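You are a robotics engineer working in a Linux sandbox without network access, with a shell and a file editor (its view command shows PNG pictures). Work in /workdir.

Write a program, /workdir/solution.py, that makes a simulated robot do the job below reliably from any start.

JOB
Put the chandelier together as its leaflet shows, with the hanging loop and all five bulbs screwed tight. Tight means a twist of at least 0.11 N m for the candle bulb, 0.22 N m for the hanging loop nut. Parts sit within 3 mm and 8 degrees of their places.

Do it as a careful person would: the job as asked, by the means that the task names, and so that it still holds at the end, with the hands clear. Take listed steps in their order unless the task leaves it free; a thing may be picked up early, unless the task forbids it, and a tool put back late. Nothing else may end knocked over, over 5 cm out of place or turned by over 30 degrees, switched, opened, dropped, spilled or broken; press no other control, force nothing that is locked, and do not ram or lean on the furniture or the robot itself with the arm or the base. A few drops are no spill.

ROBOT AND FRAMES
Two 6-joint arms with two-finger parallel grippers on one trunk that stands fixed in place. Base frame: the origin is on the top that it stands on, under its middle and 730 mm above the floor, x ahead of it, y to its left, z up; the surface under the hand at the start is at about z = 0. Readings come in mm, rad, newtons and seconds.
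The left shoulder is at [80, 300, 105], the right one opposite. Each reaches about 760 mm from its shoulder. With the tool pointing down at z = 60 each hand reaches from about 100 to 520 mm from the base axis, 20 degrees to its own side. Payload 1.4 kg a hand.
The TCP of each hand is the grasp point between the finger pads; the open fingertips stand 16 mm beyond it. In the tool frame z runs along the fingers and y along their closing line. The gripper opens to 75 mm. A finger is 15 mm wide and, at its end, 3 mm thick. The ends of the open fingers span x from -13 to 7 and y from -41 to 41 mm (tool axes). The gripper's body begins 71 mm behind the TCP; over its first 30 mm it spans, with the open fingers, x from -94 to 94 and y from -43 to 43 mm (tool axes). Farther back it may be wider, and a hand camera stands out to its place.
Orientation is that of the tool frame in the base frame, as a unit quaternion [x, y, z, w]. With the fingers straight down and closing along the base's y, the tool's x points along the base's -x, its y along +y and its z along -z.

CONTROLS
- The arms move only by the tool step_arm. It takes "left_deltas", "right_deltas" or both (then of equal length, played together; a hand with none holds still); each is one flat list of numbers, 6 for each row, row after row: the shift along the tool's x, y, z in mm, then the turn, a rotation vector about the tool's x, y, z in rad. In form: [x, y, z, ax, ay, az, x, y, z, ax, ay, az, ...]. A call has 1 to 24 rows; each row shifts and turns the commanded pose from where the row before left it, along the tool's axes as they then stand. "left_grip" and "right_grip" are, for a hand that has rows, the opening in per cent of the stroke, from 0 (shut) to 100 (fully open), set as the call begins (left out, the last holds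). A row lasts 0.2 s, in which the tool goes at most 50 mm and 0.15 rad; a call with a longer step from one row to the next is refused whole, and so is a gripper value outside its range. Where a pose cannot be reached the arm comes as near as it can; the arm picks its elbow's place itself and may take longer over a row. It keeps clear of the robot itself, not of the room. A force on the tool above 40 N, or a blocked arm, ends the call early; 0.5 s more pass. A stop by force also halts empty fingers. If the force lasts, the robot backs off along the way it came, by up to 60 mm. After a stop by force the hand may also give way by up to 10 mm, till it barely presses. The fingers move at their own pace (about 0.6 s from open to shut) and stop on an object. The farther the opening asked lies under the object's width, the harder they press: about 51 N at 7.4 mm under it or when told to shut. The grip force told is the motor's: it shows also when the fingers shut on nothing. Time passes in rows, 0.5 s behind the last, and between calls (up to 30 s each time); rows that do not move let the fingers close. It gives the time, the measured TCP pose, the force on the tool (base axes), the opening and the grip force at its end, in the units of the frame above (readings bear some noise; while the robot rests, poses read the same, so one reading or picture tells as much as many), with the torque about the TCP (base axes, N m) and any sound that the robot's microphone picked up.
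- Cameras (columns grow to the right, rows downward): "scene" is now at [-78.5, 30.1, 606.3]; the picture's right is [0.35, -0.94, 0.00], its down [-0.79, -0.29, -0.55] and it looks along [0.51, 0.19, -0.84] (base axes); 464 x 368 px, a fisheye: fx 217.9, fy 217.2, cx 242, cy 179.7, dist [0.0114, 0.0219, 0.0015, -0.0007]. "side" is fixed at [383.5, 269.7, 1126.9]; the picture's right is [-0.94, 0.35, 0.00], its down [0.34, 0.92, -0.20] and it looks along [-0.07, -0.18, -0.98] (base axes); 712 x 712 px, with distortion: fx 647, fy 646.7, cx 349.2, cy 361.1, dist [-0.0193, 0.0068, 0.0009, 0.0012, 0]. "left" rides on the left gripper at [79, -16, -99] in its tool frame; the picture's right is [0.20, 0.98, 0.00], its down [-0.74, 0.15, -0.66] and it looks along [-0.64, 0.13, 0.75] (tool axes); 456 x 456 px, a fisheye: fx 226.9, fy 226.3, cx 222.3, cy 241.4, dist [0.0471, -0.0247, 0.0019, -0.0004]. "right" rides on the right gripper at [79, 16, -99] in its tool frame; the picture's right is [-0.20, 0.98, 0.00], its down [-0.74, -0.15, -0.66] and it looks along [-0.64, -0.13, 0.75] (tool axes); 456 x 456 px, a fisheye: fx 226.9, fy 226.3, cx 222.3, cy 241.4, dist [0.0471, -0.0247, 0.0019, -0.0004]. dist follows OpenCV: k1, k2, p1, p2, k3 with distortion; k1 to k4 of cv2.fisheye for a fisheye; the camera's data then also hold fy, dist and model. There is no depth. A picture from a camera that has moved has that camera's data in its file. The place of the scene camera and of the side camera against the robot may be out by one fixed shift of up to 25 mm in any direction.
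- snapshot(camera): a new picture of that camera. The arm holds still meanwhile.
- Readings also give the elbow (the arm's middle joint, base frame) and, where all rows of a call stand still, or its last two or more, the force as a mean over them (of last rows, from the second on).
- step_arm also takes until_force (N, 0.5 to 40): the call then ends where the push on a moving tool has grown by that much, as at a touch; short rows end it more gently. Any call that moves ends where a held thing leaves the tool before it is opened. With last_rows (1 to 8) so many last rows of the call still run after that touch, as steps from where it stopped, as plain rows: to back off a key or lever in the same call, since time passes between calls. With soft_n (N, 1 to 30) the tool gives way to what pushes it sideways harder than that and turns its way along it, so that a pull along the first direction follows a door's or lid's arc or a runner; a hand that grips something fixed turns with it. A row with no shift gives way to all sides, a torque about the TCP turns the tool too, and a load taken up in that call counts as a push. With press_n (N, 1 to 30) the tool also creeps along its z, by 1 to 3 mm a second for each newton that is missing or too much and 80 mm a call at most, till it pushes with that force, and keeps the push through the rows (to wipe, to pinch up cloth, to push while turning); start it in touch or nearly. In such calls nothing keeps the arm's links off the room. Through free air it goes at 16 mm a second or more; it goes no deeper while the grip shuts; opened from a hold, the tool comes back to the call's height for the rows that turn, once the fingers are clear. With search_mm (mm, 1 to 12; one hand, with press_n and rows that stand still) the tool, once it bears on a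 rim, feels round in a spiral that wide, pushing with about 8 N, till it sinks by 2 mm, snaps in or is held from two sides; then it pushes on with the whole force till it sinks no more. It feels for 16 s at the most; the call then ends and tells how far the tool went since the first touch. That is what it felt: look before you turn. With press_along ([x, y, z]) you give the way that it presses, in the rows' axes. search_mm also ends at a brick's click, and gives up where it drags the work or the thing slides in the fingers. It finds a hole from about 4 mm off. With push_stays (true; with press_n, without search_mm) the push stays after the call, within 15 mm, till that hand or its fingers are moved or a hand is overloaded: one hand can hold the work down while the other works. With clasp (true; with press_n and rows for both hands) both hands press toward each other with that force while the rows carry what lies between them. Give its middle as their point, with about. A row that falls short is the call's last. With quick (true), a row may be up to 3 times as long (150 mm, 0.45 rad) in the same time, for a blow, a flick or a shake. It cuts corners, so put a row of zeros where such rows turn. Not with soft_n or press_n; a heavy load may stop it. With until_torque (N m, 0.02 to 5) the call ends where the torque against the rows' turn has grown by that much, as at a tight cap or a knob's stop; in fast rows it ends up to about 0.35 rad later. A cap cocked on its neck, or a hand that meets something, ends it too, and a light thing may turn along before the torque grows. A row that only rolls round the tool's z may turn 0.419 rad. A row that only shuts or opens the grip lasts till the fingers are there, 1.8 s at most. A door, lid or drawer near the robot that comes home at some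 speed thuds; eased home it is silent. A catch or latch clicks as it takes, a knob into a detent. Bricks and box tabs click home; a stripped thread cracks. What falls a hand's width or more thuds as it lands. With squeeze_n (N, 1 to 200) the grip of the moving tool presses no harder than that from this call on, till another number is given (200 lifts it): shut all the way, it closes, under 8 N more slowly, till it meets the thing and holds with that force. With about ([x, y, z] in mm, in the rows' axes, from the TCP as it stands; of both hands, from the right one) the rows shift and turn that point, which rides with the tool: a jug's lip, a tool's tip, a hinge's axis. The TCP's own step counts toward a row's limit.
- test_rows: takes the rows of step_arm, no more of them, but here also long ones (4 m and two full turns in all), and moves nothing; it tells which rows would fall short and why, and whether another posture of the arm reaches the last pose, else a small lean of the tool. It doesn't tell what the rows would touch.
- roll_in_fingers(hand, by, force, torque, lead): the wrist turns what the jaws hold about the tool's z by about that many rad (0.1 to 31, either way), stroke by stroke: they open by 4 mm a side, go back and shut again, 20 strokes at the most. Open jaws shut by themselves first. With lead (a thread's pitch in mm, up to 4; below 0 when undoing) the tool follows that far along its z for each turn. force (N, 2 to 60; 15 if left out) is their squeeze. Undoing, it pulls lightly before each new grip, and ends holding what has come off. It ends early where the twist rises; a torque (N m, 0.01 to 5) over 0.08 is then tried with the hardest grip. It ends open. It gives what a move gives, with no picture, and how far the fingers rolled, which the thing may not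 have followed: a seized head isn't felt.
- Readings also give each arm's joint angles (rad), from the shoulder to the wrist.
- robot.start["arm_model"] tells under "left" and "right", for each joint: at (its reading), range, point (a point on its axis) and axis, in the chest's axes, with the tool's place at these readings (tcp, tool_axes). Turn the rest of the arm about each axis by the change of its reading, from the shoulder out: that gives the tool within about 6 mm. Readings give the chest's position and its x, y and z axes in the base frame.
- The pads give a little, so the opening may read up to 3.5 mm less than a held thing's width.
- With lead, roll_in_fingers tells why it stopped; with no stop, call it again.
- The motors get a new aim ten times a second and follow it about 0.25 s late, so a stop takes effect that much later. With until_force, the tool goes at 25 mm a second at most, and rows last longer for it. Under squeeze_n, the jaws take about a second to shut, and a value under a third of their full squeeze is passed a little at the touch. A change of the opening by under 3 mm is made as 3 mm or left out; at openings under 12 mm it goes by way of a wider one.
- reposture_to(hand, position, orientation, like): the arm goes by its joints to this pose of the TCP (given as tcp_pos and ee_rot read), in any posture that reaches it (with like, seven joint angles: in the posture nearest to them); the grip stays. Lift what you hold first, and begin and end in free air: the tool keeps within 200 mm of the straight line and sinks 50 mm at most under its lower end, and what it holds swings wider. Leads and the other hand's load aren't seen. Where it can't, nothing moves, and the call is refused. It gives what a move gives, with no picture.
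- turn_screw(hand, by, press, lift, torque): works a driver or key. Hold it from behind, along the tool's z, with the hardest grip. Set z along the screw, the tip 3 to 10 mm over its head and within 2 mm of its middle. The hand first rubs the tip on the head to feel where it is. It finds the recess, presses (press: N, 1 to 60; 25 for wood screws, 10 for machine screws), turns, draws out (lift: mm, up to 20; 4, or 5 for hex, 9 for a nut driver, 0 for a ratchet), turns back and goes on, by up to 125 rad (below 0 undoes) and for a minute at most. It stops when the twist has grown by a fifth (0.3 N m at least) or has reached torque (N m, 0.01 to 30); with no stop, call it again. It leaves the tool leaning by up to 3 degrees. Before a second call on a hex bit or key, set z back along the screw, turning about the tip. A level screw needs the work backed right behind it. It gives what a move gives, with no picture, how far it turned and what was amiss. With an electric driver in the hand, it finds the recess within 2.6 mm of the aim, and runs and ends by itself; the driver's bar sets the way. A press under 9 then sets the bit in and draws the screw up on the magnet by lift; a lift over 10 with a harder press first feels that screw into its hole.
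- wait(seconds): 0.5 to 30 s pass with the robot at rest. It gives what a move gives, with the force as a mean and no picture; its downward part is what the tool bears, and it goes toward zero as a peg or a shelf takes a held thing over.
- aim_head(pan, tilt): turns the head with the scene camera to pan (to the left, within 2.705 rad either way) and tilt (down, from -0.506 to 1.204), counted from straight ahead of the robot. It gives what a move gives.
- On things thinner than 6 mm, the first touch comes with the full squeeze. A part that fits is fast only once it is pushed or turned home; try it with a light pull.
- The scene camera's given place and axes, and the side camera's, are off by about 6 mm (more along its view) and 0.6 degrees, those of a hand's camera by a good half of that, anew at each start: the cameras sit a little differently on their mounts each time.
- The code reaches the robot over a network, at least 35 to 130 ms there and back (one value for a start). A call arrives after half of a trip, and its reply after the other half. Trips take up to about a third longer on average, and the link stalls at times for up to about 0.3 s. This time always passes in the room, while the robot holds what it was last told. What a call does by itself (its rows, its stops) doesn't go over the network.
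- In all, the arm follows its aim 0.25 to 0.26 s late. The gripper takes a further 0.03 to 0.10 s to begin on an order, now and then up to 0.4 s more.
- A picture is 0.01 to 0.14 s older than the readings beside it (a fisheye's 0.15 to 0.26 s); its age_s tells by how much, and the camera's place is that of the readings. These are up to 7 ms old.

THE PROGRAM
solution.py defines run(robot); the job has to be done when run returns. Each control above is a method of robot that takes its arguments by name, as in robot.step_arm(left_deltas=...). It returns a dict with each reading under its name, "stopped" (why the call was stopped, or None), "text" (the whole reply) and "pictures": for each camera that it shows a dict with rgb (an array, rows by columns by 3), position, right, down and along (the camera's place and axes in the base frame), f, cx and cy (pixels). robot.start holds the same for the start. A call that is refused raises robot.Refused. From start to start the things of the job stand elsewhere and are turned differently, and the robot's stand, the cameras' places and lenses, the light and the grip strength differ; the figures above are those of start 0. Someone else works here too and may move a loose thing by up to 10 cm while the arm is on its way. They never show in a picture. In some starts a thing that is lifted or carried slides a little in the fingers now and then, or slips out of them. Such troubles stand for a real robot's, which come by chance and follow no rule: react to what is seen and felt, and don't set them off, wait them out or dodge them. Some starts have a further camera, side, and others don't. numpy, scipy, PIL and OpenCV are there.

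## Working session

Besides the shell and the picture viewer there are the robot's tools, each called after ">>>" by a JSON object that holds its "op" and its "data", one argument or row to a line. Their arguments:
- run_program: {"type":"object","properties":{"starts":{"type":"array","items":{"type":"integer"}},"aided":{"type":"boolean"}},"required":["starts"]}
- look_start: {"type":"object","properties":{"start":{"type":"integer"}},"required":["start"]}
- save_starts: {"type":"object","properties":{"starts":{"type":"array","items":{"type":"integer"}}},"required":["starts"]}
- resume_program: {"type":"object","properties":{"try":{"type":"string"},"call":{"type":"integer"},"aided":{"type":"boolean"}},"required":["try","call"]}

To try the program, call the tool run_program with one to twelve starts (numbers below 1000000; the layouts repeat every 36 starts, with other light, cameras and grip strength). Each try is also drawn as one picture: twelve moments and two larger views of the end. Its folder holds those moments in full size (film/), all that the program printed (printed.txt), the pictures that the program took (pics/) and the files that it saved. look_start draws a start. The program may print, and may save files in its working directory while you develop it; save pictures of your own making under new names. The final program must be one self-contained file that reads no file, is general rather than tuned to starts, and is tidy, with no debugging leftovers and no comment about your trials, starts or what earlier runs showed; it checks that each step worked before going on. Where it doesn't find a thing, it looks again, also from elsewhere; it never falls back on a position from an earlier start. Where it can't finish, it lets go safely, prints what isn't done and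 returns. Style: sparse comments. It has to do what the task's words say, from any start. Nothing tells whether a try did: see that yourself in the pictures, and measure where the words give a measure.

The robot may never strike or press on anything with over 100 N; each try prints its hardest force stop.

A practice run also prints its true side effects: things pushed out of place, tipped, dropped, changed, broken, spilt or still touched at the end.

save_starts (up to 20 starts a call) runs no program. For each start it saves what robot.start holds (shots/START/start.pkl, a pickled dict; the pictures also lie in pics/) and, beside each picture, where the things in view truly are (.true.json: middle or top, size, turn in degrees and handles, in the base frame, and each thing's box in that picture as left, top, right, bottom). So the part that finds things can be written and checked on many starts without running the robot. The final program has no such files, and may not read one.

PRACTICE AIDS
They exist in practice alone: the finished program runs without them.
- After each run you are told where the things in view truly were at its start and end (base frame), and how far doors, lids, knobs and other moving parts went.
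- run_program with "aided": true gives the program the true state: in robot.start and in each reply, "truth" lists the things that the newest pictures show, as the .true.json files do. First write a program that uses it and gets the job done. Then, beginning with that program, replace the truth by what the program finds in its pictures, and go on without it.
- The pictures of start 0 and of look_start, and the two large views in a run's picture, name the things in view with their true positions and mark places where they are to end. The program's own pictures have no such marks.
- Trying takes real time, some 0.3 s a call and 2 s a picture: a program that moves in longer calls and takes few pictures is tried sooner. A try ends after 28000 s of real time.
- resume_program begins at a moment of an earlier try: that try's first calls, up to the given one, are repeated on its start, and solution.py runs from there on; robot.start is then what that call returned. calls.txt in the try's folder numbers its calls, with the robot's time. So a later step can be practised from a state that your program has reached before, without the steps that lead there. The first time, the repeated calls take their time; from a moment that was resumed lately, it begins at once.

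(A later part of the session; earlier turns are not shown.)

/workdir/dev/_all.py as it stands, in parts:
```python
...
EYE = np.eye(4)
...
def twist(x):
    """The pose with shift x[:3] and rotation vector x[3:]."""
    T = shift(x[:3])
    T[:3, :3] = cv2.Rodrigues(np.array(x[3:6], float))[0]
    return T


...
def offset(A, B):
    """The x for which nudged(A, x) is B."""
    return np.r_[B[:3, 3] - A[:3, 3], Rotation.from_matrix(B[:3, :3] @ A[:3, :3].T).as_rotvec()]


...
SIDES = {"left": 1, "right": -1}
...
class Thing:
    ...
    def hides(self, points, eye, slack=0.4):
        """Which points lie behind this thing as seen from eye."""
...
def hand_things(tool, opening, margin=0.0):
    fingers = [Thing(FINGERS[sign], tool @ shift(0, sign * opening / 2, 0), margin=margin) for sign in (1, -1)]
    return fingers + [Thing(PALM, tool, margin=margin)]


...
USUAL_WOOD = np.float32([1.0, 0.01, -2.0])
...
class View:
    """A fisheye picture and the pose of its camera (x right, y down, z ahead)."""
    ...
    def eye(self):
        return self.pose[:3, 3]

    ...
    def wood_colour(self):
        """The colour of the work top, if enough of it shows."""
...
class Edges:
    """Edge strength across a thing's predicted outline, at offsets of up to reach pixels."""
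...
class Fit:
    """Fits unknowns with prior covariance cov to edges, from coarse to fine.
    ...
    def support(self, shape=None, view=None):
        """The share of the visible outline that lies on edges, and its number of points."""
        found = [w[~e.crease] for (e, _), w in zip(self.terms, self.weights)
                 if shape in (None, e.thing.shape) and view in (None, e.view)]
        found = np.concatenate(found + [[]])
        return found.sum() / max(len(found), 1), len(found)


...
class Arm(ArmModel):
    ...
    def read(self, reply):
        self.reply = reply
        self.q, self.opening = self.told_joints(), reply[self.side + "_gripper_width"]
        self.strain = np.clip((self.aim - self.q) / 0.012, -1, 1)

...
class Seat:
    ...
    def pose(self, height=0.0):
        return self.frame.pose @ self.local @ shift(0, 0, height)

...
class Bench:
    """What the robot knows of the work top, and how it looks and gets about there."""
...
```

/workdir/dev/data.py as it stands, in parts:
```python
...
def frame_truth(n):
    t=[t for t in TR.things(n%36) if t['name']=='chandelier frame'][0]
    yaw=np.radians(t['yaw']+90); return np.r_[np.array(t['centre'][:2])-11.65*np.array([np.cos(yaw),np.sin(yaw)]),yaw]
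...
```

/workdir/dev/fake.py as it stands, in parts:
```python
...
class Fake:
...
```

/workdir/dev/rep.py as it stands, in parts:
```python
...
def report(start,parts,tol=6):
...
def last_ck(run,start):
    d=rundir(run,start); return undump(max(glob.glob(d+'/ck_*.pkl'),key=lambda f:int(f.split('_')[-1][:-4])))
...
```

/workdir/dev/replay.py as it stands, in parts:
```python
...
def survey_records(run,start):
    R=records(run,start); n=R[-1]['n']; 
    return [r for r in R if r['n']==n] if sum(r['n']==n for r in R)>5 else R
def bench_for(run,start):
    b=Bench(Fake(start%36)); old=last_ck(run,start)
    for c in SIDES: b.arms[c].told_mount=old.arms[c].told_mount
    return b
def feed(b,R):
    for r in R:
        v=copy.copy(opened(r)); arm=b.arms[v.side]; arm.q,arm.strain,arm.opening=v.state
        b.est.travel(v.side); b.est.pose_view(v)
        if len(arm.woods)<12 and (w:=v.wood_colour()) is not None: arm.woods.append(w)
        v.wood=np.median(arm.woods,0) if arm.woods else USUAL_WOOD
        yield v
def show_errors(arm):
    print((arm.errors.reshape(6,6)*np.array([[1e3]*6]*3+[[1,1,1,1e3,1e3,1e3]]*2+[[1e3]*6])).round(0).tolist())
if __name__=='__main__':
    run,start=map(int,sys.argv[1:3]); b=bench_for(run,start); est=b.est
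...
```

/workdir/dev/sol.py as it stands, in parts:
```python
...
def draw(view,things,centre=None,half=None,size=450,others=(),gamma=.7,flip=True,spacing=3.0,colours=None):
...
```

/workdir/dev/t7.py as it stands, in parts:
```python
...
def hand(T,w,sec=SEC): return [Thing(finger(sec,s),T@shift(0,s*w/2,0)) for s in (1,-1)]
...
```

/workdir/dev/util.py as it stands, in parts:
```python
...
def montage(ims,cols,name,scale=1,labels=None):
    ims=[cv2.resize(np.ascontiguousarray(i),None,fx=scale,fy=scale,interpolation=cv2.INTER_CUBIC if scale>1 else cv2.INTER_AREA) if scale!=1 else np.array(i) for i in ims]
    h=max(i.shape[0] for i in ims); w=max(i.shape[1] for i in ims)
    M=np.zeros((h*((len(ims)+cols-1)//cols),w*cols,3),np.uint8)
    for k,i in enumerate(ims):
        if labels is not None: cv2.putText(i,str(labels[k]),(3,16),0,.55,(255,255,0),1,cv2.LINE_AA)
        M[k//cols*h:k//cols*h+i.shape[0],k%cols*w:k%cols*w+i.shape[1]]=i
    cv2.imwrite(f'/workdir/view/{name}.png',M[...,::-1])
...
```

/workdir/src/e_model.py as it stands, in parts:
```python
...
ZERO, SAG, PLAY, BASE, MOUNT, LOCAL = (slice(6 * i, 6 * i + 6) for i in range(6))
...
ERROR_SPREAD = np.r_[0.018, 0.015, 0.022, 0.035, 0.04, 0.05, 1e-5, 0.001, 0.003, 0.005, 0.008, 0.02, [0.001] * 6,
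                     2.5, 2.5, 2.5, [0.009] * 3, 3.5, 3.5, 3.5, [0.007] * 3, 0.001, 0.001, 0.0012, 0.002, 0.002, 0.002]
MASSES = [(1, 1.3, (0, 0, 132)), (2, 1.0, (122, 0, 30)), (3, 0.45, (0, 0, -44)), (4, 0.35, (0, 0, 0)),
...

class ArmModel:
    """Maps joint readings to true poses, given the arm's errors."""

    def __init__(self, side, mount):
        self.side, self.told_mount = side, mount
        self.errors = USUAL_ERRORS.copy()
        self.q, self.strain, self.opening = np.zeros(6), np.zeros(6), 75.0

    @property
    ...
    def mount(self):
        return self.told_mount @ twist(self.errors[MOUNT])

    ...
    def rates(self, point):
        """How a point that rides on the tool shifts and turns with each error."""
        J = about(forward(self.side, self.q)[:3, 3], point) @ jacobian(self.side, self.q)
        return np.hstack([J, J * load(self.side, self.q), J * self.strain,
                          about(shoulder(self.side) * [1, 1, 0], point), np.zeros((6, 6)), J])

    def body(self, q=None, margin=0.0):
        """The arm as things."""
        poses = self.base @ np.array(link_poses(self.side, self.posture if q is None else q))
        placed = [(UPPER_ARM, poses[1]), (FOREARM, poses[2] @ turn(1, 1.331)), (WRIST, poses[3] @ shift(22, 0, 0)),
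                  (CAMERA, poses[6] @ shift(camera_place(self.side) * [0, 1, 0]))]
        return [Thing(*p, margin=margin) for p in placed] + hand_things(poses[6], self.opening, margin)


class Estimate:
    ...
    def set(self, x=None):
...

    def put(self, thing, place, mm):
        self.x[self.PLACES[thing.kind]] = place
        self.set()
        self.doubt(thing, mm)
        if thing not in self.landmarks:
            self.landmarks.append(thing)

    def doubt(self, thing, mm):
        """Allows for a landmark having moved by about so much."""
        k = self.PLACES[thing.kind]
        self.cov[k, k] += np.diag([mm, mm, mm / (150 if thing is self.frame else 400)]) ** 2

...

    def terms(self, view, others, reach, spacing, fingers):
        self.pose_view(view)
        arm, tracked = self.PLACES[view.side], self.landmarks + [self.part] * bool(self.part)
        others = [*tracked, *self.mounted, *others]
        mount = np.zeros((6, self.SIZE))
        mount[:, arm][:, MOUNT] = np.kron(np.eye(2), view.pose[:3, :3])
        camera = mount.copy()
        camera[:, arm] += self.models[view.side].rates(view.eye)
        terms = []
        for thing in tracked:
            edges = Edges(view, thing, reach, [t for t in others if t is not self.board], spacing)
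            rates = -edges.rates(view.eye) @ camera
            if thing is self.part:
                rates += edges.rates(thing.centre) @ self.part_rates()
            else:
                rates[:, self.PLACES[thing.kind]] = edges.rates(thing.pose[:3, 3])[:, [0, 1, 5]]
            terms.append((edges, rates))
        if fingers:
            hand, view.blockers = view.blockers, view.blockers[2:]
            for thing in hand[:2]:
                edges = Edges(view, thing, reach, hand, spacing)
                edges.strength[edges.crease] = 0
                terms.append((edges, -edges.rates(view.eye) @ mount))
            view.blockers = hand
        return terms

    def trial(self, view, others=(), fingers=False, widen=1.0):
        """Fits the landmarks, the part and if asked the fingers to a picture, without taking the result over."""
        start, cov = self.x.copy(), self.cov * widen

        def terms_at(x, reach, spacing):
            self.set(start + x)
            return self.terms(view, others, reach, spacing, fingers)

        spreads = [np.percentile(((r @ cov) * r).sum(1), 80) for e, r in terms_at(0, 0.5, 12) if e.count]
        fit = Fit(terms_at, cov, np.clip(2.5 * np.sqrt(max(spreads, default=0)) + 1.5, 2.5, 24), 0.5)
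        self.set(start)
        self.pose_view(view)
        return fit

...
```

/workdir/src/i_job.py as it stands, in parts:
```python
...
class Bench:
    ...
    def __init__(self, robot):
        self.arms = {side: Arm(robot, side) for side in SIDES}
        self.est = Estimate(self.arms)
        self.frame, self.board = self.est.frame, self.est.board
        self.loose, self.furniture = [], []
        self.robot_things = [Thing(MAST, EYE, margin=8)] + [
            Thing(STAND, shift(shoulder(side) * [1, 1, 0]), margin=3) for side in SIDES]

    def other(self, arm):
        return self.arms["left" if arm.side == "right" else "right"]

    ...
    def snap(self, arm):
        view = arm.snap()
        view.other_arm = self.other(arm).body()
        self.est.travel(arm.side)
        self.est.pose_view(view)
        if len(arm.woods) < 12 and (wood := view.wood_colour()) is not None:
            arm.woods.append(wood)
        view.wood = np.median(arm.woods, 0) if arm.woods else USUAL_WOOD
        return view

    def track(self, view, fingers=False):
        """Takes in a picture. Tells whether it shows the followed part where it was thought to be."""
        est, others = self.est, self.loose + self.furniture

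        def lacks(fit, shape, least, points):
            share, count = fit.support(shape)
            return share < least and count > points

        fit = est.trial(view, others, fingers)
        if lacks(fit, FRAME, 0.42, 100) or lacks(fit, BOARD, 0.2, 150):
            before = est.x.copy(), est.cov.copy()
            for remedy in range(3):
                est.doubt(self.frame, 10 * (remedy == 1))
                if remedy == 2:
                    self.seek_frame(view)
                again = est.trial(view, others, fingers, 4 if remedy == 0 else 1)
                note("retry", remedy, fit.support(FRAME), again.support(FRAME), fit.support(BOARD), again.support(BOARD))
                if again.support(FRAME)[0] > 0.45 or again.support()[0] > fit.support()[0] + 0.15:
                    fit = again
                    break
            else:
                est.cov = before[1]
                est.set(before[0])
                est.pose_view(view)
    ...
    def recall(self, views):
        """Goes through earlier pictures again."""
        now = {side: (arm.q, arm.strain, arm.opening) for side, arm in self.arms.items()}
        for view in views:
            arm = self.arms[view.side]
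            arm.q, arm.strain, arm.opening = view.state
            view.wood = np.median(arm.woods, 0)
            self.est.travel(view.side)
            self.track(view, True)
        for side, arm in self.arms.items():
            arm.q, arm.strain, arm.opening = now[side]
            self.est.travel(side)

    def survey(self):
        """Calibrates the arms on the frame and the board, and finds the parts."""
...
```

View /workdir/view/a.png

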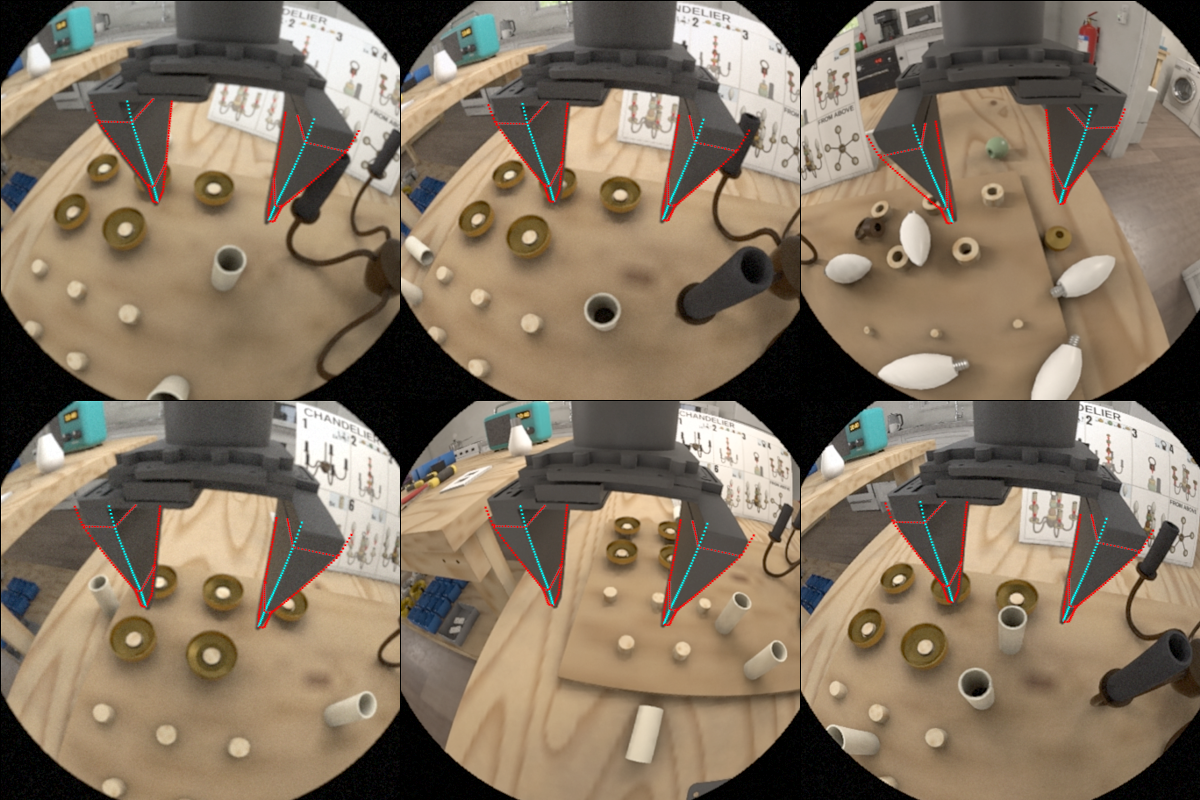

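```bash
cd /workdir && python3 - <<'EOF'
import re
p='src/e_model.py'; s=open(p).read()
s=s.replace("2.5, 2.5, 2.5, [0.009] * 3, 3.5, 3.5, 3.5, [0.007] * 3,","2.5, 2.5, 2.5, [0.009] * 3, 3, 3, 8, [0.006] * 3,")
old=s[s.index("        if fingers:\n"):s.index("        return terms\n")]
s=s.replace(old,"""        if fingers:
            terms += [(edges, -edges.rates(view.eye) @ mount) for edges in finger_edges(view, reach, spacing)]
""")
s=s.replace("class ArmModel:",'''def finger_edges(view, reach, spacing):
    """The silhouettes of the fingers, which are the view's first two blockers."""
    hand, view.blockers = view.blockers, view.blockers[2:]
    out = [Edges(view, finger, reach, hand, spacing) for finger in hand[:2]]
    view.blockers = hand
    for edges in out:
        beyond = view.eye + 2.5 * (edges.points + edges.normals - view.eye)
        edges.crease |= edges.thing.hides(beyond, view.eye, -0.2)
        edges.strength[edges.crease] = 0
    return out


class ArmModel:''')
s=s.replace('''    def body(self, q=None''','''    def find_mount(self, views):
        """Finds from the fingers in some pictures how the camera sits on the hand."""
        def terms_at(x, reach, spacing):
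            terms = []
            for view in views:
                view.pose, view.blockers = self.told_mount @ twist(x), hand_things(EYE, self.opening)
                turned = np.kron(np.eye(2), view.pose[:3, :3])
                terms += [(e, -e.rates(view.eye) @ turned) for e in finger_edges(view, reach, spacing)]
            return terms

        return max((Fit(terms_at, np.diag(ERROR_SPREAD[MOUNT]) ** 2, 30, 0.3) for _ in range(3)), key=Fit.support)

    def body(self, q=None''')
open(p,'w').write(s)
EOF
cd dev && cat > t33.py <<'EOF'
from replay import *
ims=[];X=[]
for s in range(40):
    b=Bench(Fake(s))
    for c,arm in b.arms.items():
        v=View(arm.robot.start['pictures'][c]); v.pose=v.told; w=v.wood_colour(); v.wood=USUAL_WOOD if w is None else w
        t=time.time(); fit=arm.find_mount([v]); X.append(np.r_[fit.x*[1,1,1,1e3,1e3,1e3],fit.support()[0]])
        v.pose=arm.told_mount@twist(fit.x); v.blockers=[]
        f=hand_things(EYE,75); ims.append((fit.support()[0],draw(v,f[:2],size=400,others=f)))
X=np.array(X); print(np.sort(X[:,6])); print(time.time()-t)
ims.sort(key=lambda i:i[0]); montage([i[1] for i in ims[:6]],3,'a'); print(X[::2].mean(0),X[1::2].mean(0),X.std(0))
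EOF
python3 t33.py
```

```text
[0.29 0.31 0.33 0.33 0.35 0.35 0.35 0.37 0.38 0.38 0.4  0.4  0.4  0.41 0.41 0.42 0.42 0.42 0.43 0.43 0.43 0.44 0.44 0.44 0.44 0.44 0.45 0.46 0.46 0.46 0.46 0.46 0.47
 0.47 0.47 0.47 0.48 0.49 0.49 0.49 0.49 0.49 0.49 0.5  0.5  0.51 0.52 0.52 0.53 0.53 0.53 0.55 0.56 0.56 0.56 0.56 0.57 0.57 0.57 0.57 0.57 0.58 0.58 0.59 0.59 0.59
 0.59 0.59 0.6  0.6  0.6  0.61 0.61 0.61 0.62 0.62 0.62 0.64 0.64 0.66]
0.8552346229553223
[ 1.37 -0.1   0.82 -0.44  1.17  0.35  0.42] [ 1.21  0.36  0.02 -0.51  0.74  0.04  0.57] [1.59 1.99 4.4  0.99 1.15 1.83 0.09]
```

View /workdir/view/a.png

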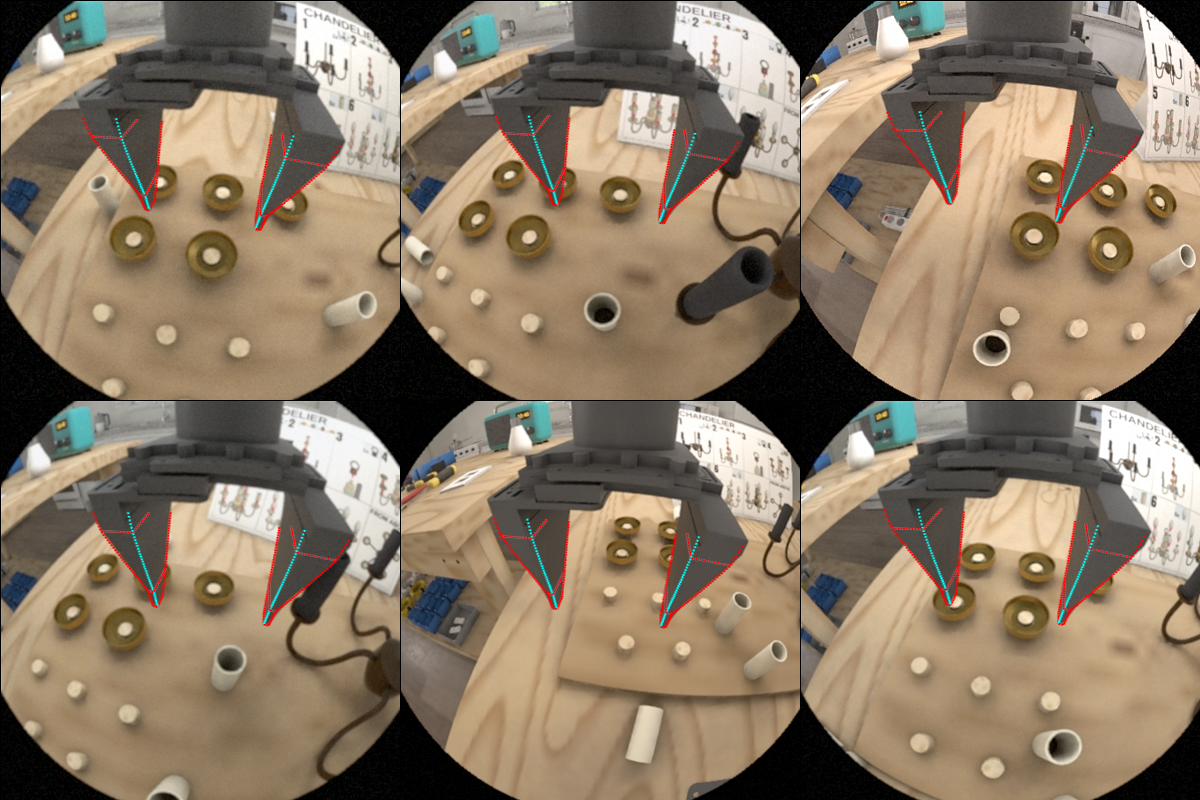

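```bash
cd /workdir && python3 - <<'EOF'
p='src/e_model.py'; s=open(p).read()
old=s[s.index("    def find_mount(self, views):"):s.index("    def body(self, q=None")]
s=s.replace(old,"")
old=s[s.index("def finger_edges(view"):s.index("class ArmModel:")]
s=s.replace(old,"")
s=s.replace("""        if fingers:
            terms += [(edges, -edges.rates(view.eye) @ mount) for edges in finger_edges(view, reach, spacing)]
""","")
s=s.replace("def terms(self, view, others, reach, spacing, fingers):","def terms(self, view, others, reach, spacing):")
s=s.replace("""        mount = np.zeros((6, self.SIZE))
        mount[:, arm][:, MOUNT] = np.kron(np.eye(2), view.pose[:3, :3])
        camera = mount.copy()
        camera[:, arm] += self.models[view.side].rates(view.eye)
""","""        camera = np.zeros((6, self.SIZE))
        camera[:, arm] = self.models[view.side].rates(view.eye)
        camera[:, arm][:, MOUNT] = np.kron(np.eye(2), view.pose[:3, :3])
""")
s=s.replace('''    def trial(self, view, others=(), fingers=False, widen=1.0):
        """Fits the landmarks, the part and if asked the fingers to a picture, without taking the result over."""
        start, cov = self.x.copy(), self.cov * widen
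''','''    def trial(self, view, others=()):
        """Fits the landmarks and the part to a picture, without taking the result over."""
        start, cov = self.x.copy(), self.cov
''')
s=s.replace("return self.terms(view, others, reach, spacing, fingers)","return self.terms(view, others, reach, spacing)")
s=s.replace('''    def put(self, thing, place, mm):''','''    def find_mount(self, side, view):
        """Finds from the fingers' silhouettes how a camera sits on its hand."""
        model, k = self.models[side], np.arange(self.SIZE)[self.PLACES[side]][MOUNT]
        hand = hand_things(EYE, model.opening)

        def terms_at(x, reach, spacing):
            view.pose, terms = model.told_mount @ twist(x), []
            for finger in hand[:2]:
                edges = Edges(view, finger, reach, hand, spacing)
                edges.crease |= finger.hides(view.eye + 2.5 * (edges.points + edges.normals - view.eye), view.eye, -0.2)
                edges.strength[edges.crease] = 0
                terms.append((edges, -edges.rates(view.eye) @ np.kron(np.eye(2), view.pose[:3, :3])))
            return terms

        fit = max((Fit(terms_at, self.cov[np.ix_(k, k)], 30, 0.15) for _ in range(3)), key=Fit.support)
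        self.x[k], self.cov[np.ix_(k, k)] = fit.x, np.linalg.inv(fit.info)
        self.set()

    def doubt_arm(self, side, times):
        k = np.arange(self.SIZE)[self.PLACES[side]][LOCAL]
        self.cov[k, k] += (times * ERROR_SPREAD[LOCAL]) ** 2

    def put(self, thing, place, mm):''')
open(p,'w').write(s)
p='src/i_job.py'; s=open(p).read()
s=s.replace("def track(self, view, fingers=False):","def track(self, view):").replace("est.trial(view, others, fingers, 4 if remedy == 0 else 1)","est.trial(view, others)").replace("est.trial(view, others, fingers)","est.trial(view, others)").replace("self.track(view, True)","self.track(view)")
s=s.replace("""                est.doubt(self.frame, 10 * (remedy == 1))
""","""                est.doubt_arm(view.side, 5 * (remedy == 0))
                est.doubt(self.frame, 10 * (remedy == 1))
""")
s=s.replace("""        self.loose, self.furniture = [], []
""","""        self.loose, self.furniture = [], []
        for side in SIDES:
            view = View(robot.start["pictures"][side])
            self.tint(self.arms[side], view)
            self.est.find_mount(side, view)
""")
s=s.replace("""        if len(arm.woods) < 12 and (wood := view.wood_colour()) is not None:
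            arm.woods.append(wood)
        view.wood = np.median(arm.woods, 0) if arm.woods else USUAL_WOOD
        return view
""","""        self.tint(arm, view)
        return view

    @staticmethod
    def tint(arm, view):
        \"\"\"Gives a view its camera's colour of the work top.\"\"\"
        if len(arm.woods) < 12 and (wood := view.wood_colour()) is not None:
            arm.woods.append(wood)
        view.wood = np.median(arm.woods, 0) if arm.woods else USUAL_WOOD
""")
open(p,'w').write(s)
p='dev/replay.py'; s=open(p).read()
s=s[:s.index("if __name__")]+'''def replayed(run,start,verbose=False):
    b=bench_for(run,start); V=[]
    def views():
        for v in feed(b,survey_records(run,start)):
            T0=v.pose.copy(); yield v
            if verbose: print(v.side,v.state[0],(offset(T0,v.pose)*[1,1,1,1e3,1e3,1e3]).round(),(b.arms[v.side].errors[LOCAL]*1e3).round())
    it=views(); b.survey_views=lambda poses:it
    for a in b.arms.values(): a.move=lambda *x,**k:True
    return b,b.survey()
if __name__=='__main__':
    run=int(sys.argv[1])
    for start in map(int,sys.argv[2:]):
        t=time.time(); b,V=replayed(run,start,True); print(b.est.x[72:75],frame_truth(start),time.time()-t); report(start,b.loose,8)
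        for c in SIDES: show_errors(b.arms[c])
'''
s=s.replace("""    b=Bench(Fake(start%36)); old=last_ck(run,start)
    for c in SIDES: b.arms[c].told_mount=old.arms[c].told_mount
    return b""","""    return Bench(Fake(start))""")
open(p,'w').write(s)
EOF
cd dev && python3 replay.py 11 1
```

```text
left [-0.75 -0.44  0.03 -0.32 -0.03 -0.02] [  4.   5.   1.  40. -54. -27.] [-0. -0. -0. -0.  0. -0.]
left [-0.04 -0.12 -0.17 -0.43 -0.57 -0.47] [  3.   1.  -0.  -6. -16. -40.] [ 0. -0. -0.  0.  0.  0.]
left [-0.44 -0.33  0.12 -0.66  0.13 -1.09] [  1.  -1.   0.  -2.   8. -10.] [-0. -0. -0.  1. -1.  0.]
right [ 0.76 -0.44  0.02 -0.32  0.05  0.04] [  1.   6.   2.  37. -22.  -2.] [ 0. -0. -0. -0.  0. -0.]
right [ 0.03 -0.11 -0.19 -0.4   0.53  0.54] [-1. -0. -1.  4. 10. -4.] [-0.  0.  0.  0. -0. -1.]
right [ 0.42 -0.33  0.12 -0.65 -0.13  1.21] [ 1.  1. -0.  7.  3. 11.] [ 0. -0. -0.  0.  2. -1.]
left [-1.03 -0.27  0.28 -0.21 -0.03  0.04] [ 0. -0. -0. -5. -1.  2.] [ 0. -0. -0. -1. -0.  0.]
left [ 0.35 -0.15  0.21 -0.12  0.    0.07] [ -1.   1.  -0. -10.   4.  -3.] [-0.  0.  0.  0. -1. -1.]
left [ 0.97 -0.17  0.22 -0.14 -0.03  0.08] [0. 0. 0. 0. 0. 0.] [-0.  0.  0.  0. -0. -0.]
left [ 0.35  0.18 -0.18 -0.32 -0.02  0.07] [ 0.  0. -0.  0.  0. -0.] [ 0.  0.  0. -0.  0. -0.]
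left [-0.17  0.09 -0.11 -0.4  -0.02  0.07] [-0. -0.  0.  1.  1.  0.] [ 0.  0.  0.  0.  0. -0.]
left [ 0.03  0.06  0.01 -0.59  0.06 -1.29] [-0.  0. -0. -1.  2. -0.] [-0. -0.  0.  1. -0.  0.]
left [ 0.02 -0.23  0.22 -0.32 -0.08  1.4 ] [ 0.  0.  0. -1.  1.  0.] [ 0. -0. -0.  0.  0. -0.]
right [ 1.02 -0.26  0.27 -0.2   0.04  0.03] [ 1.  1. -0. -1.  6.  0.] [ 0.  0.  0.  0.  1. -0.]
right [ 0.34 -0.16  0.21 -0.12 -0.    0.01] [-0.  0.  0.  5. -3. -2.] [ 0. -0. -0. -1.  1. -0.]
right [-0.34 -0.16  0.22 -0.12 -0.02 -0.02] [0. 0. 0. 0. 0. 0.] [ 0. -0. -0. -0.  0. -0.]
right [-0.94 -0.18  0.23 -0.11 -0.03 -0.01] [0. 0. 0. 0. 0. 0.] [ 0. -0. -0. -0.  0. -0.]
right [-0.34  0.2  -0.2  -0.31 -0.01  0.02] [0. 0. 0. 0. 0. 0.] [ 0. -0. -0. -0.  0. -0.]
right [ 0.17  0.12 -0.14 -0.4   0.    0.01] [ 0.  0.  0.  0. -2. -1.] [-0. -0. -0. -1. -0. -0.]
right [-0.05  0.08  0.01 -0.59 -0.08  1.39] [-1. -0.  0.  3. -1. -4.] [-0. -0. -0. -0.  1. -2.]
right [-0.01 -0.22  0.19 -0.31  0.06 -1.31] [0. 0. 0. 0. 0. 0.] [-0. -0. -0. -0.  0. -0.]
[334.74 144.36   0.01] [335.35 140.     0.  ] 24.823061227798462
   off sleeve [ 0.3  9.7 -0.5] [463.0, 574.0, 28.0] 3 0
  counts {}
[[6.0, -2.0, 5.0, -6.0, -3.0, -96.0], [0.0, 1.0, 1.0, 10.0, 22.0, 25.0], [-3.0, -1.0, -1.0, -2.0, -3.0, -2.0], [1.0, -1.0, 2.0, 0.0, -13.0, 2.0], [5.0, 1.0, 15.0, -7.0, -1.0, -2.0], [0.0, 0.0, 0.0, 0.0, -0.0, 1.0]]
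[[8.0, 8.0, -9.0, -15.0, 3.0, -20.0], [0.0, 1.0, -0.0, 6.0, 24.0, 40.0], [-3.0, 0.0, 0.0, -2.0, -3.0, -3.0], [-1.0, 1.0, -0.0, -0.0, -14.0, 2.0], [4.0, -1.0, 6.0, -11.0, 1.0, 0.0], [0.0, -0.0, -0.0, 2.0, 0.0, 3.0]]
```

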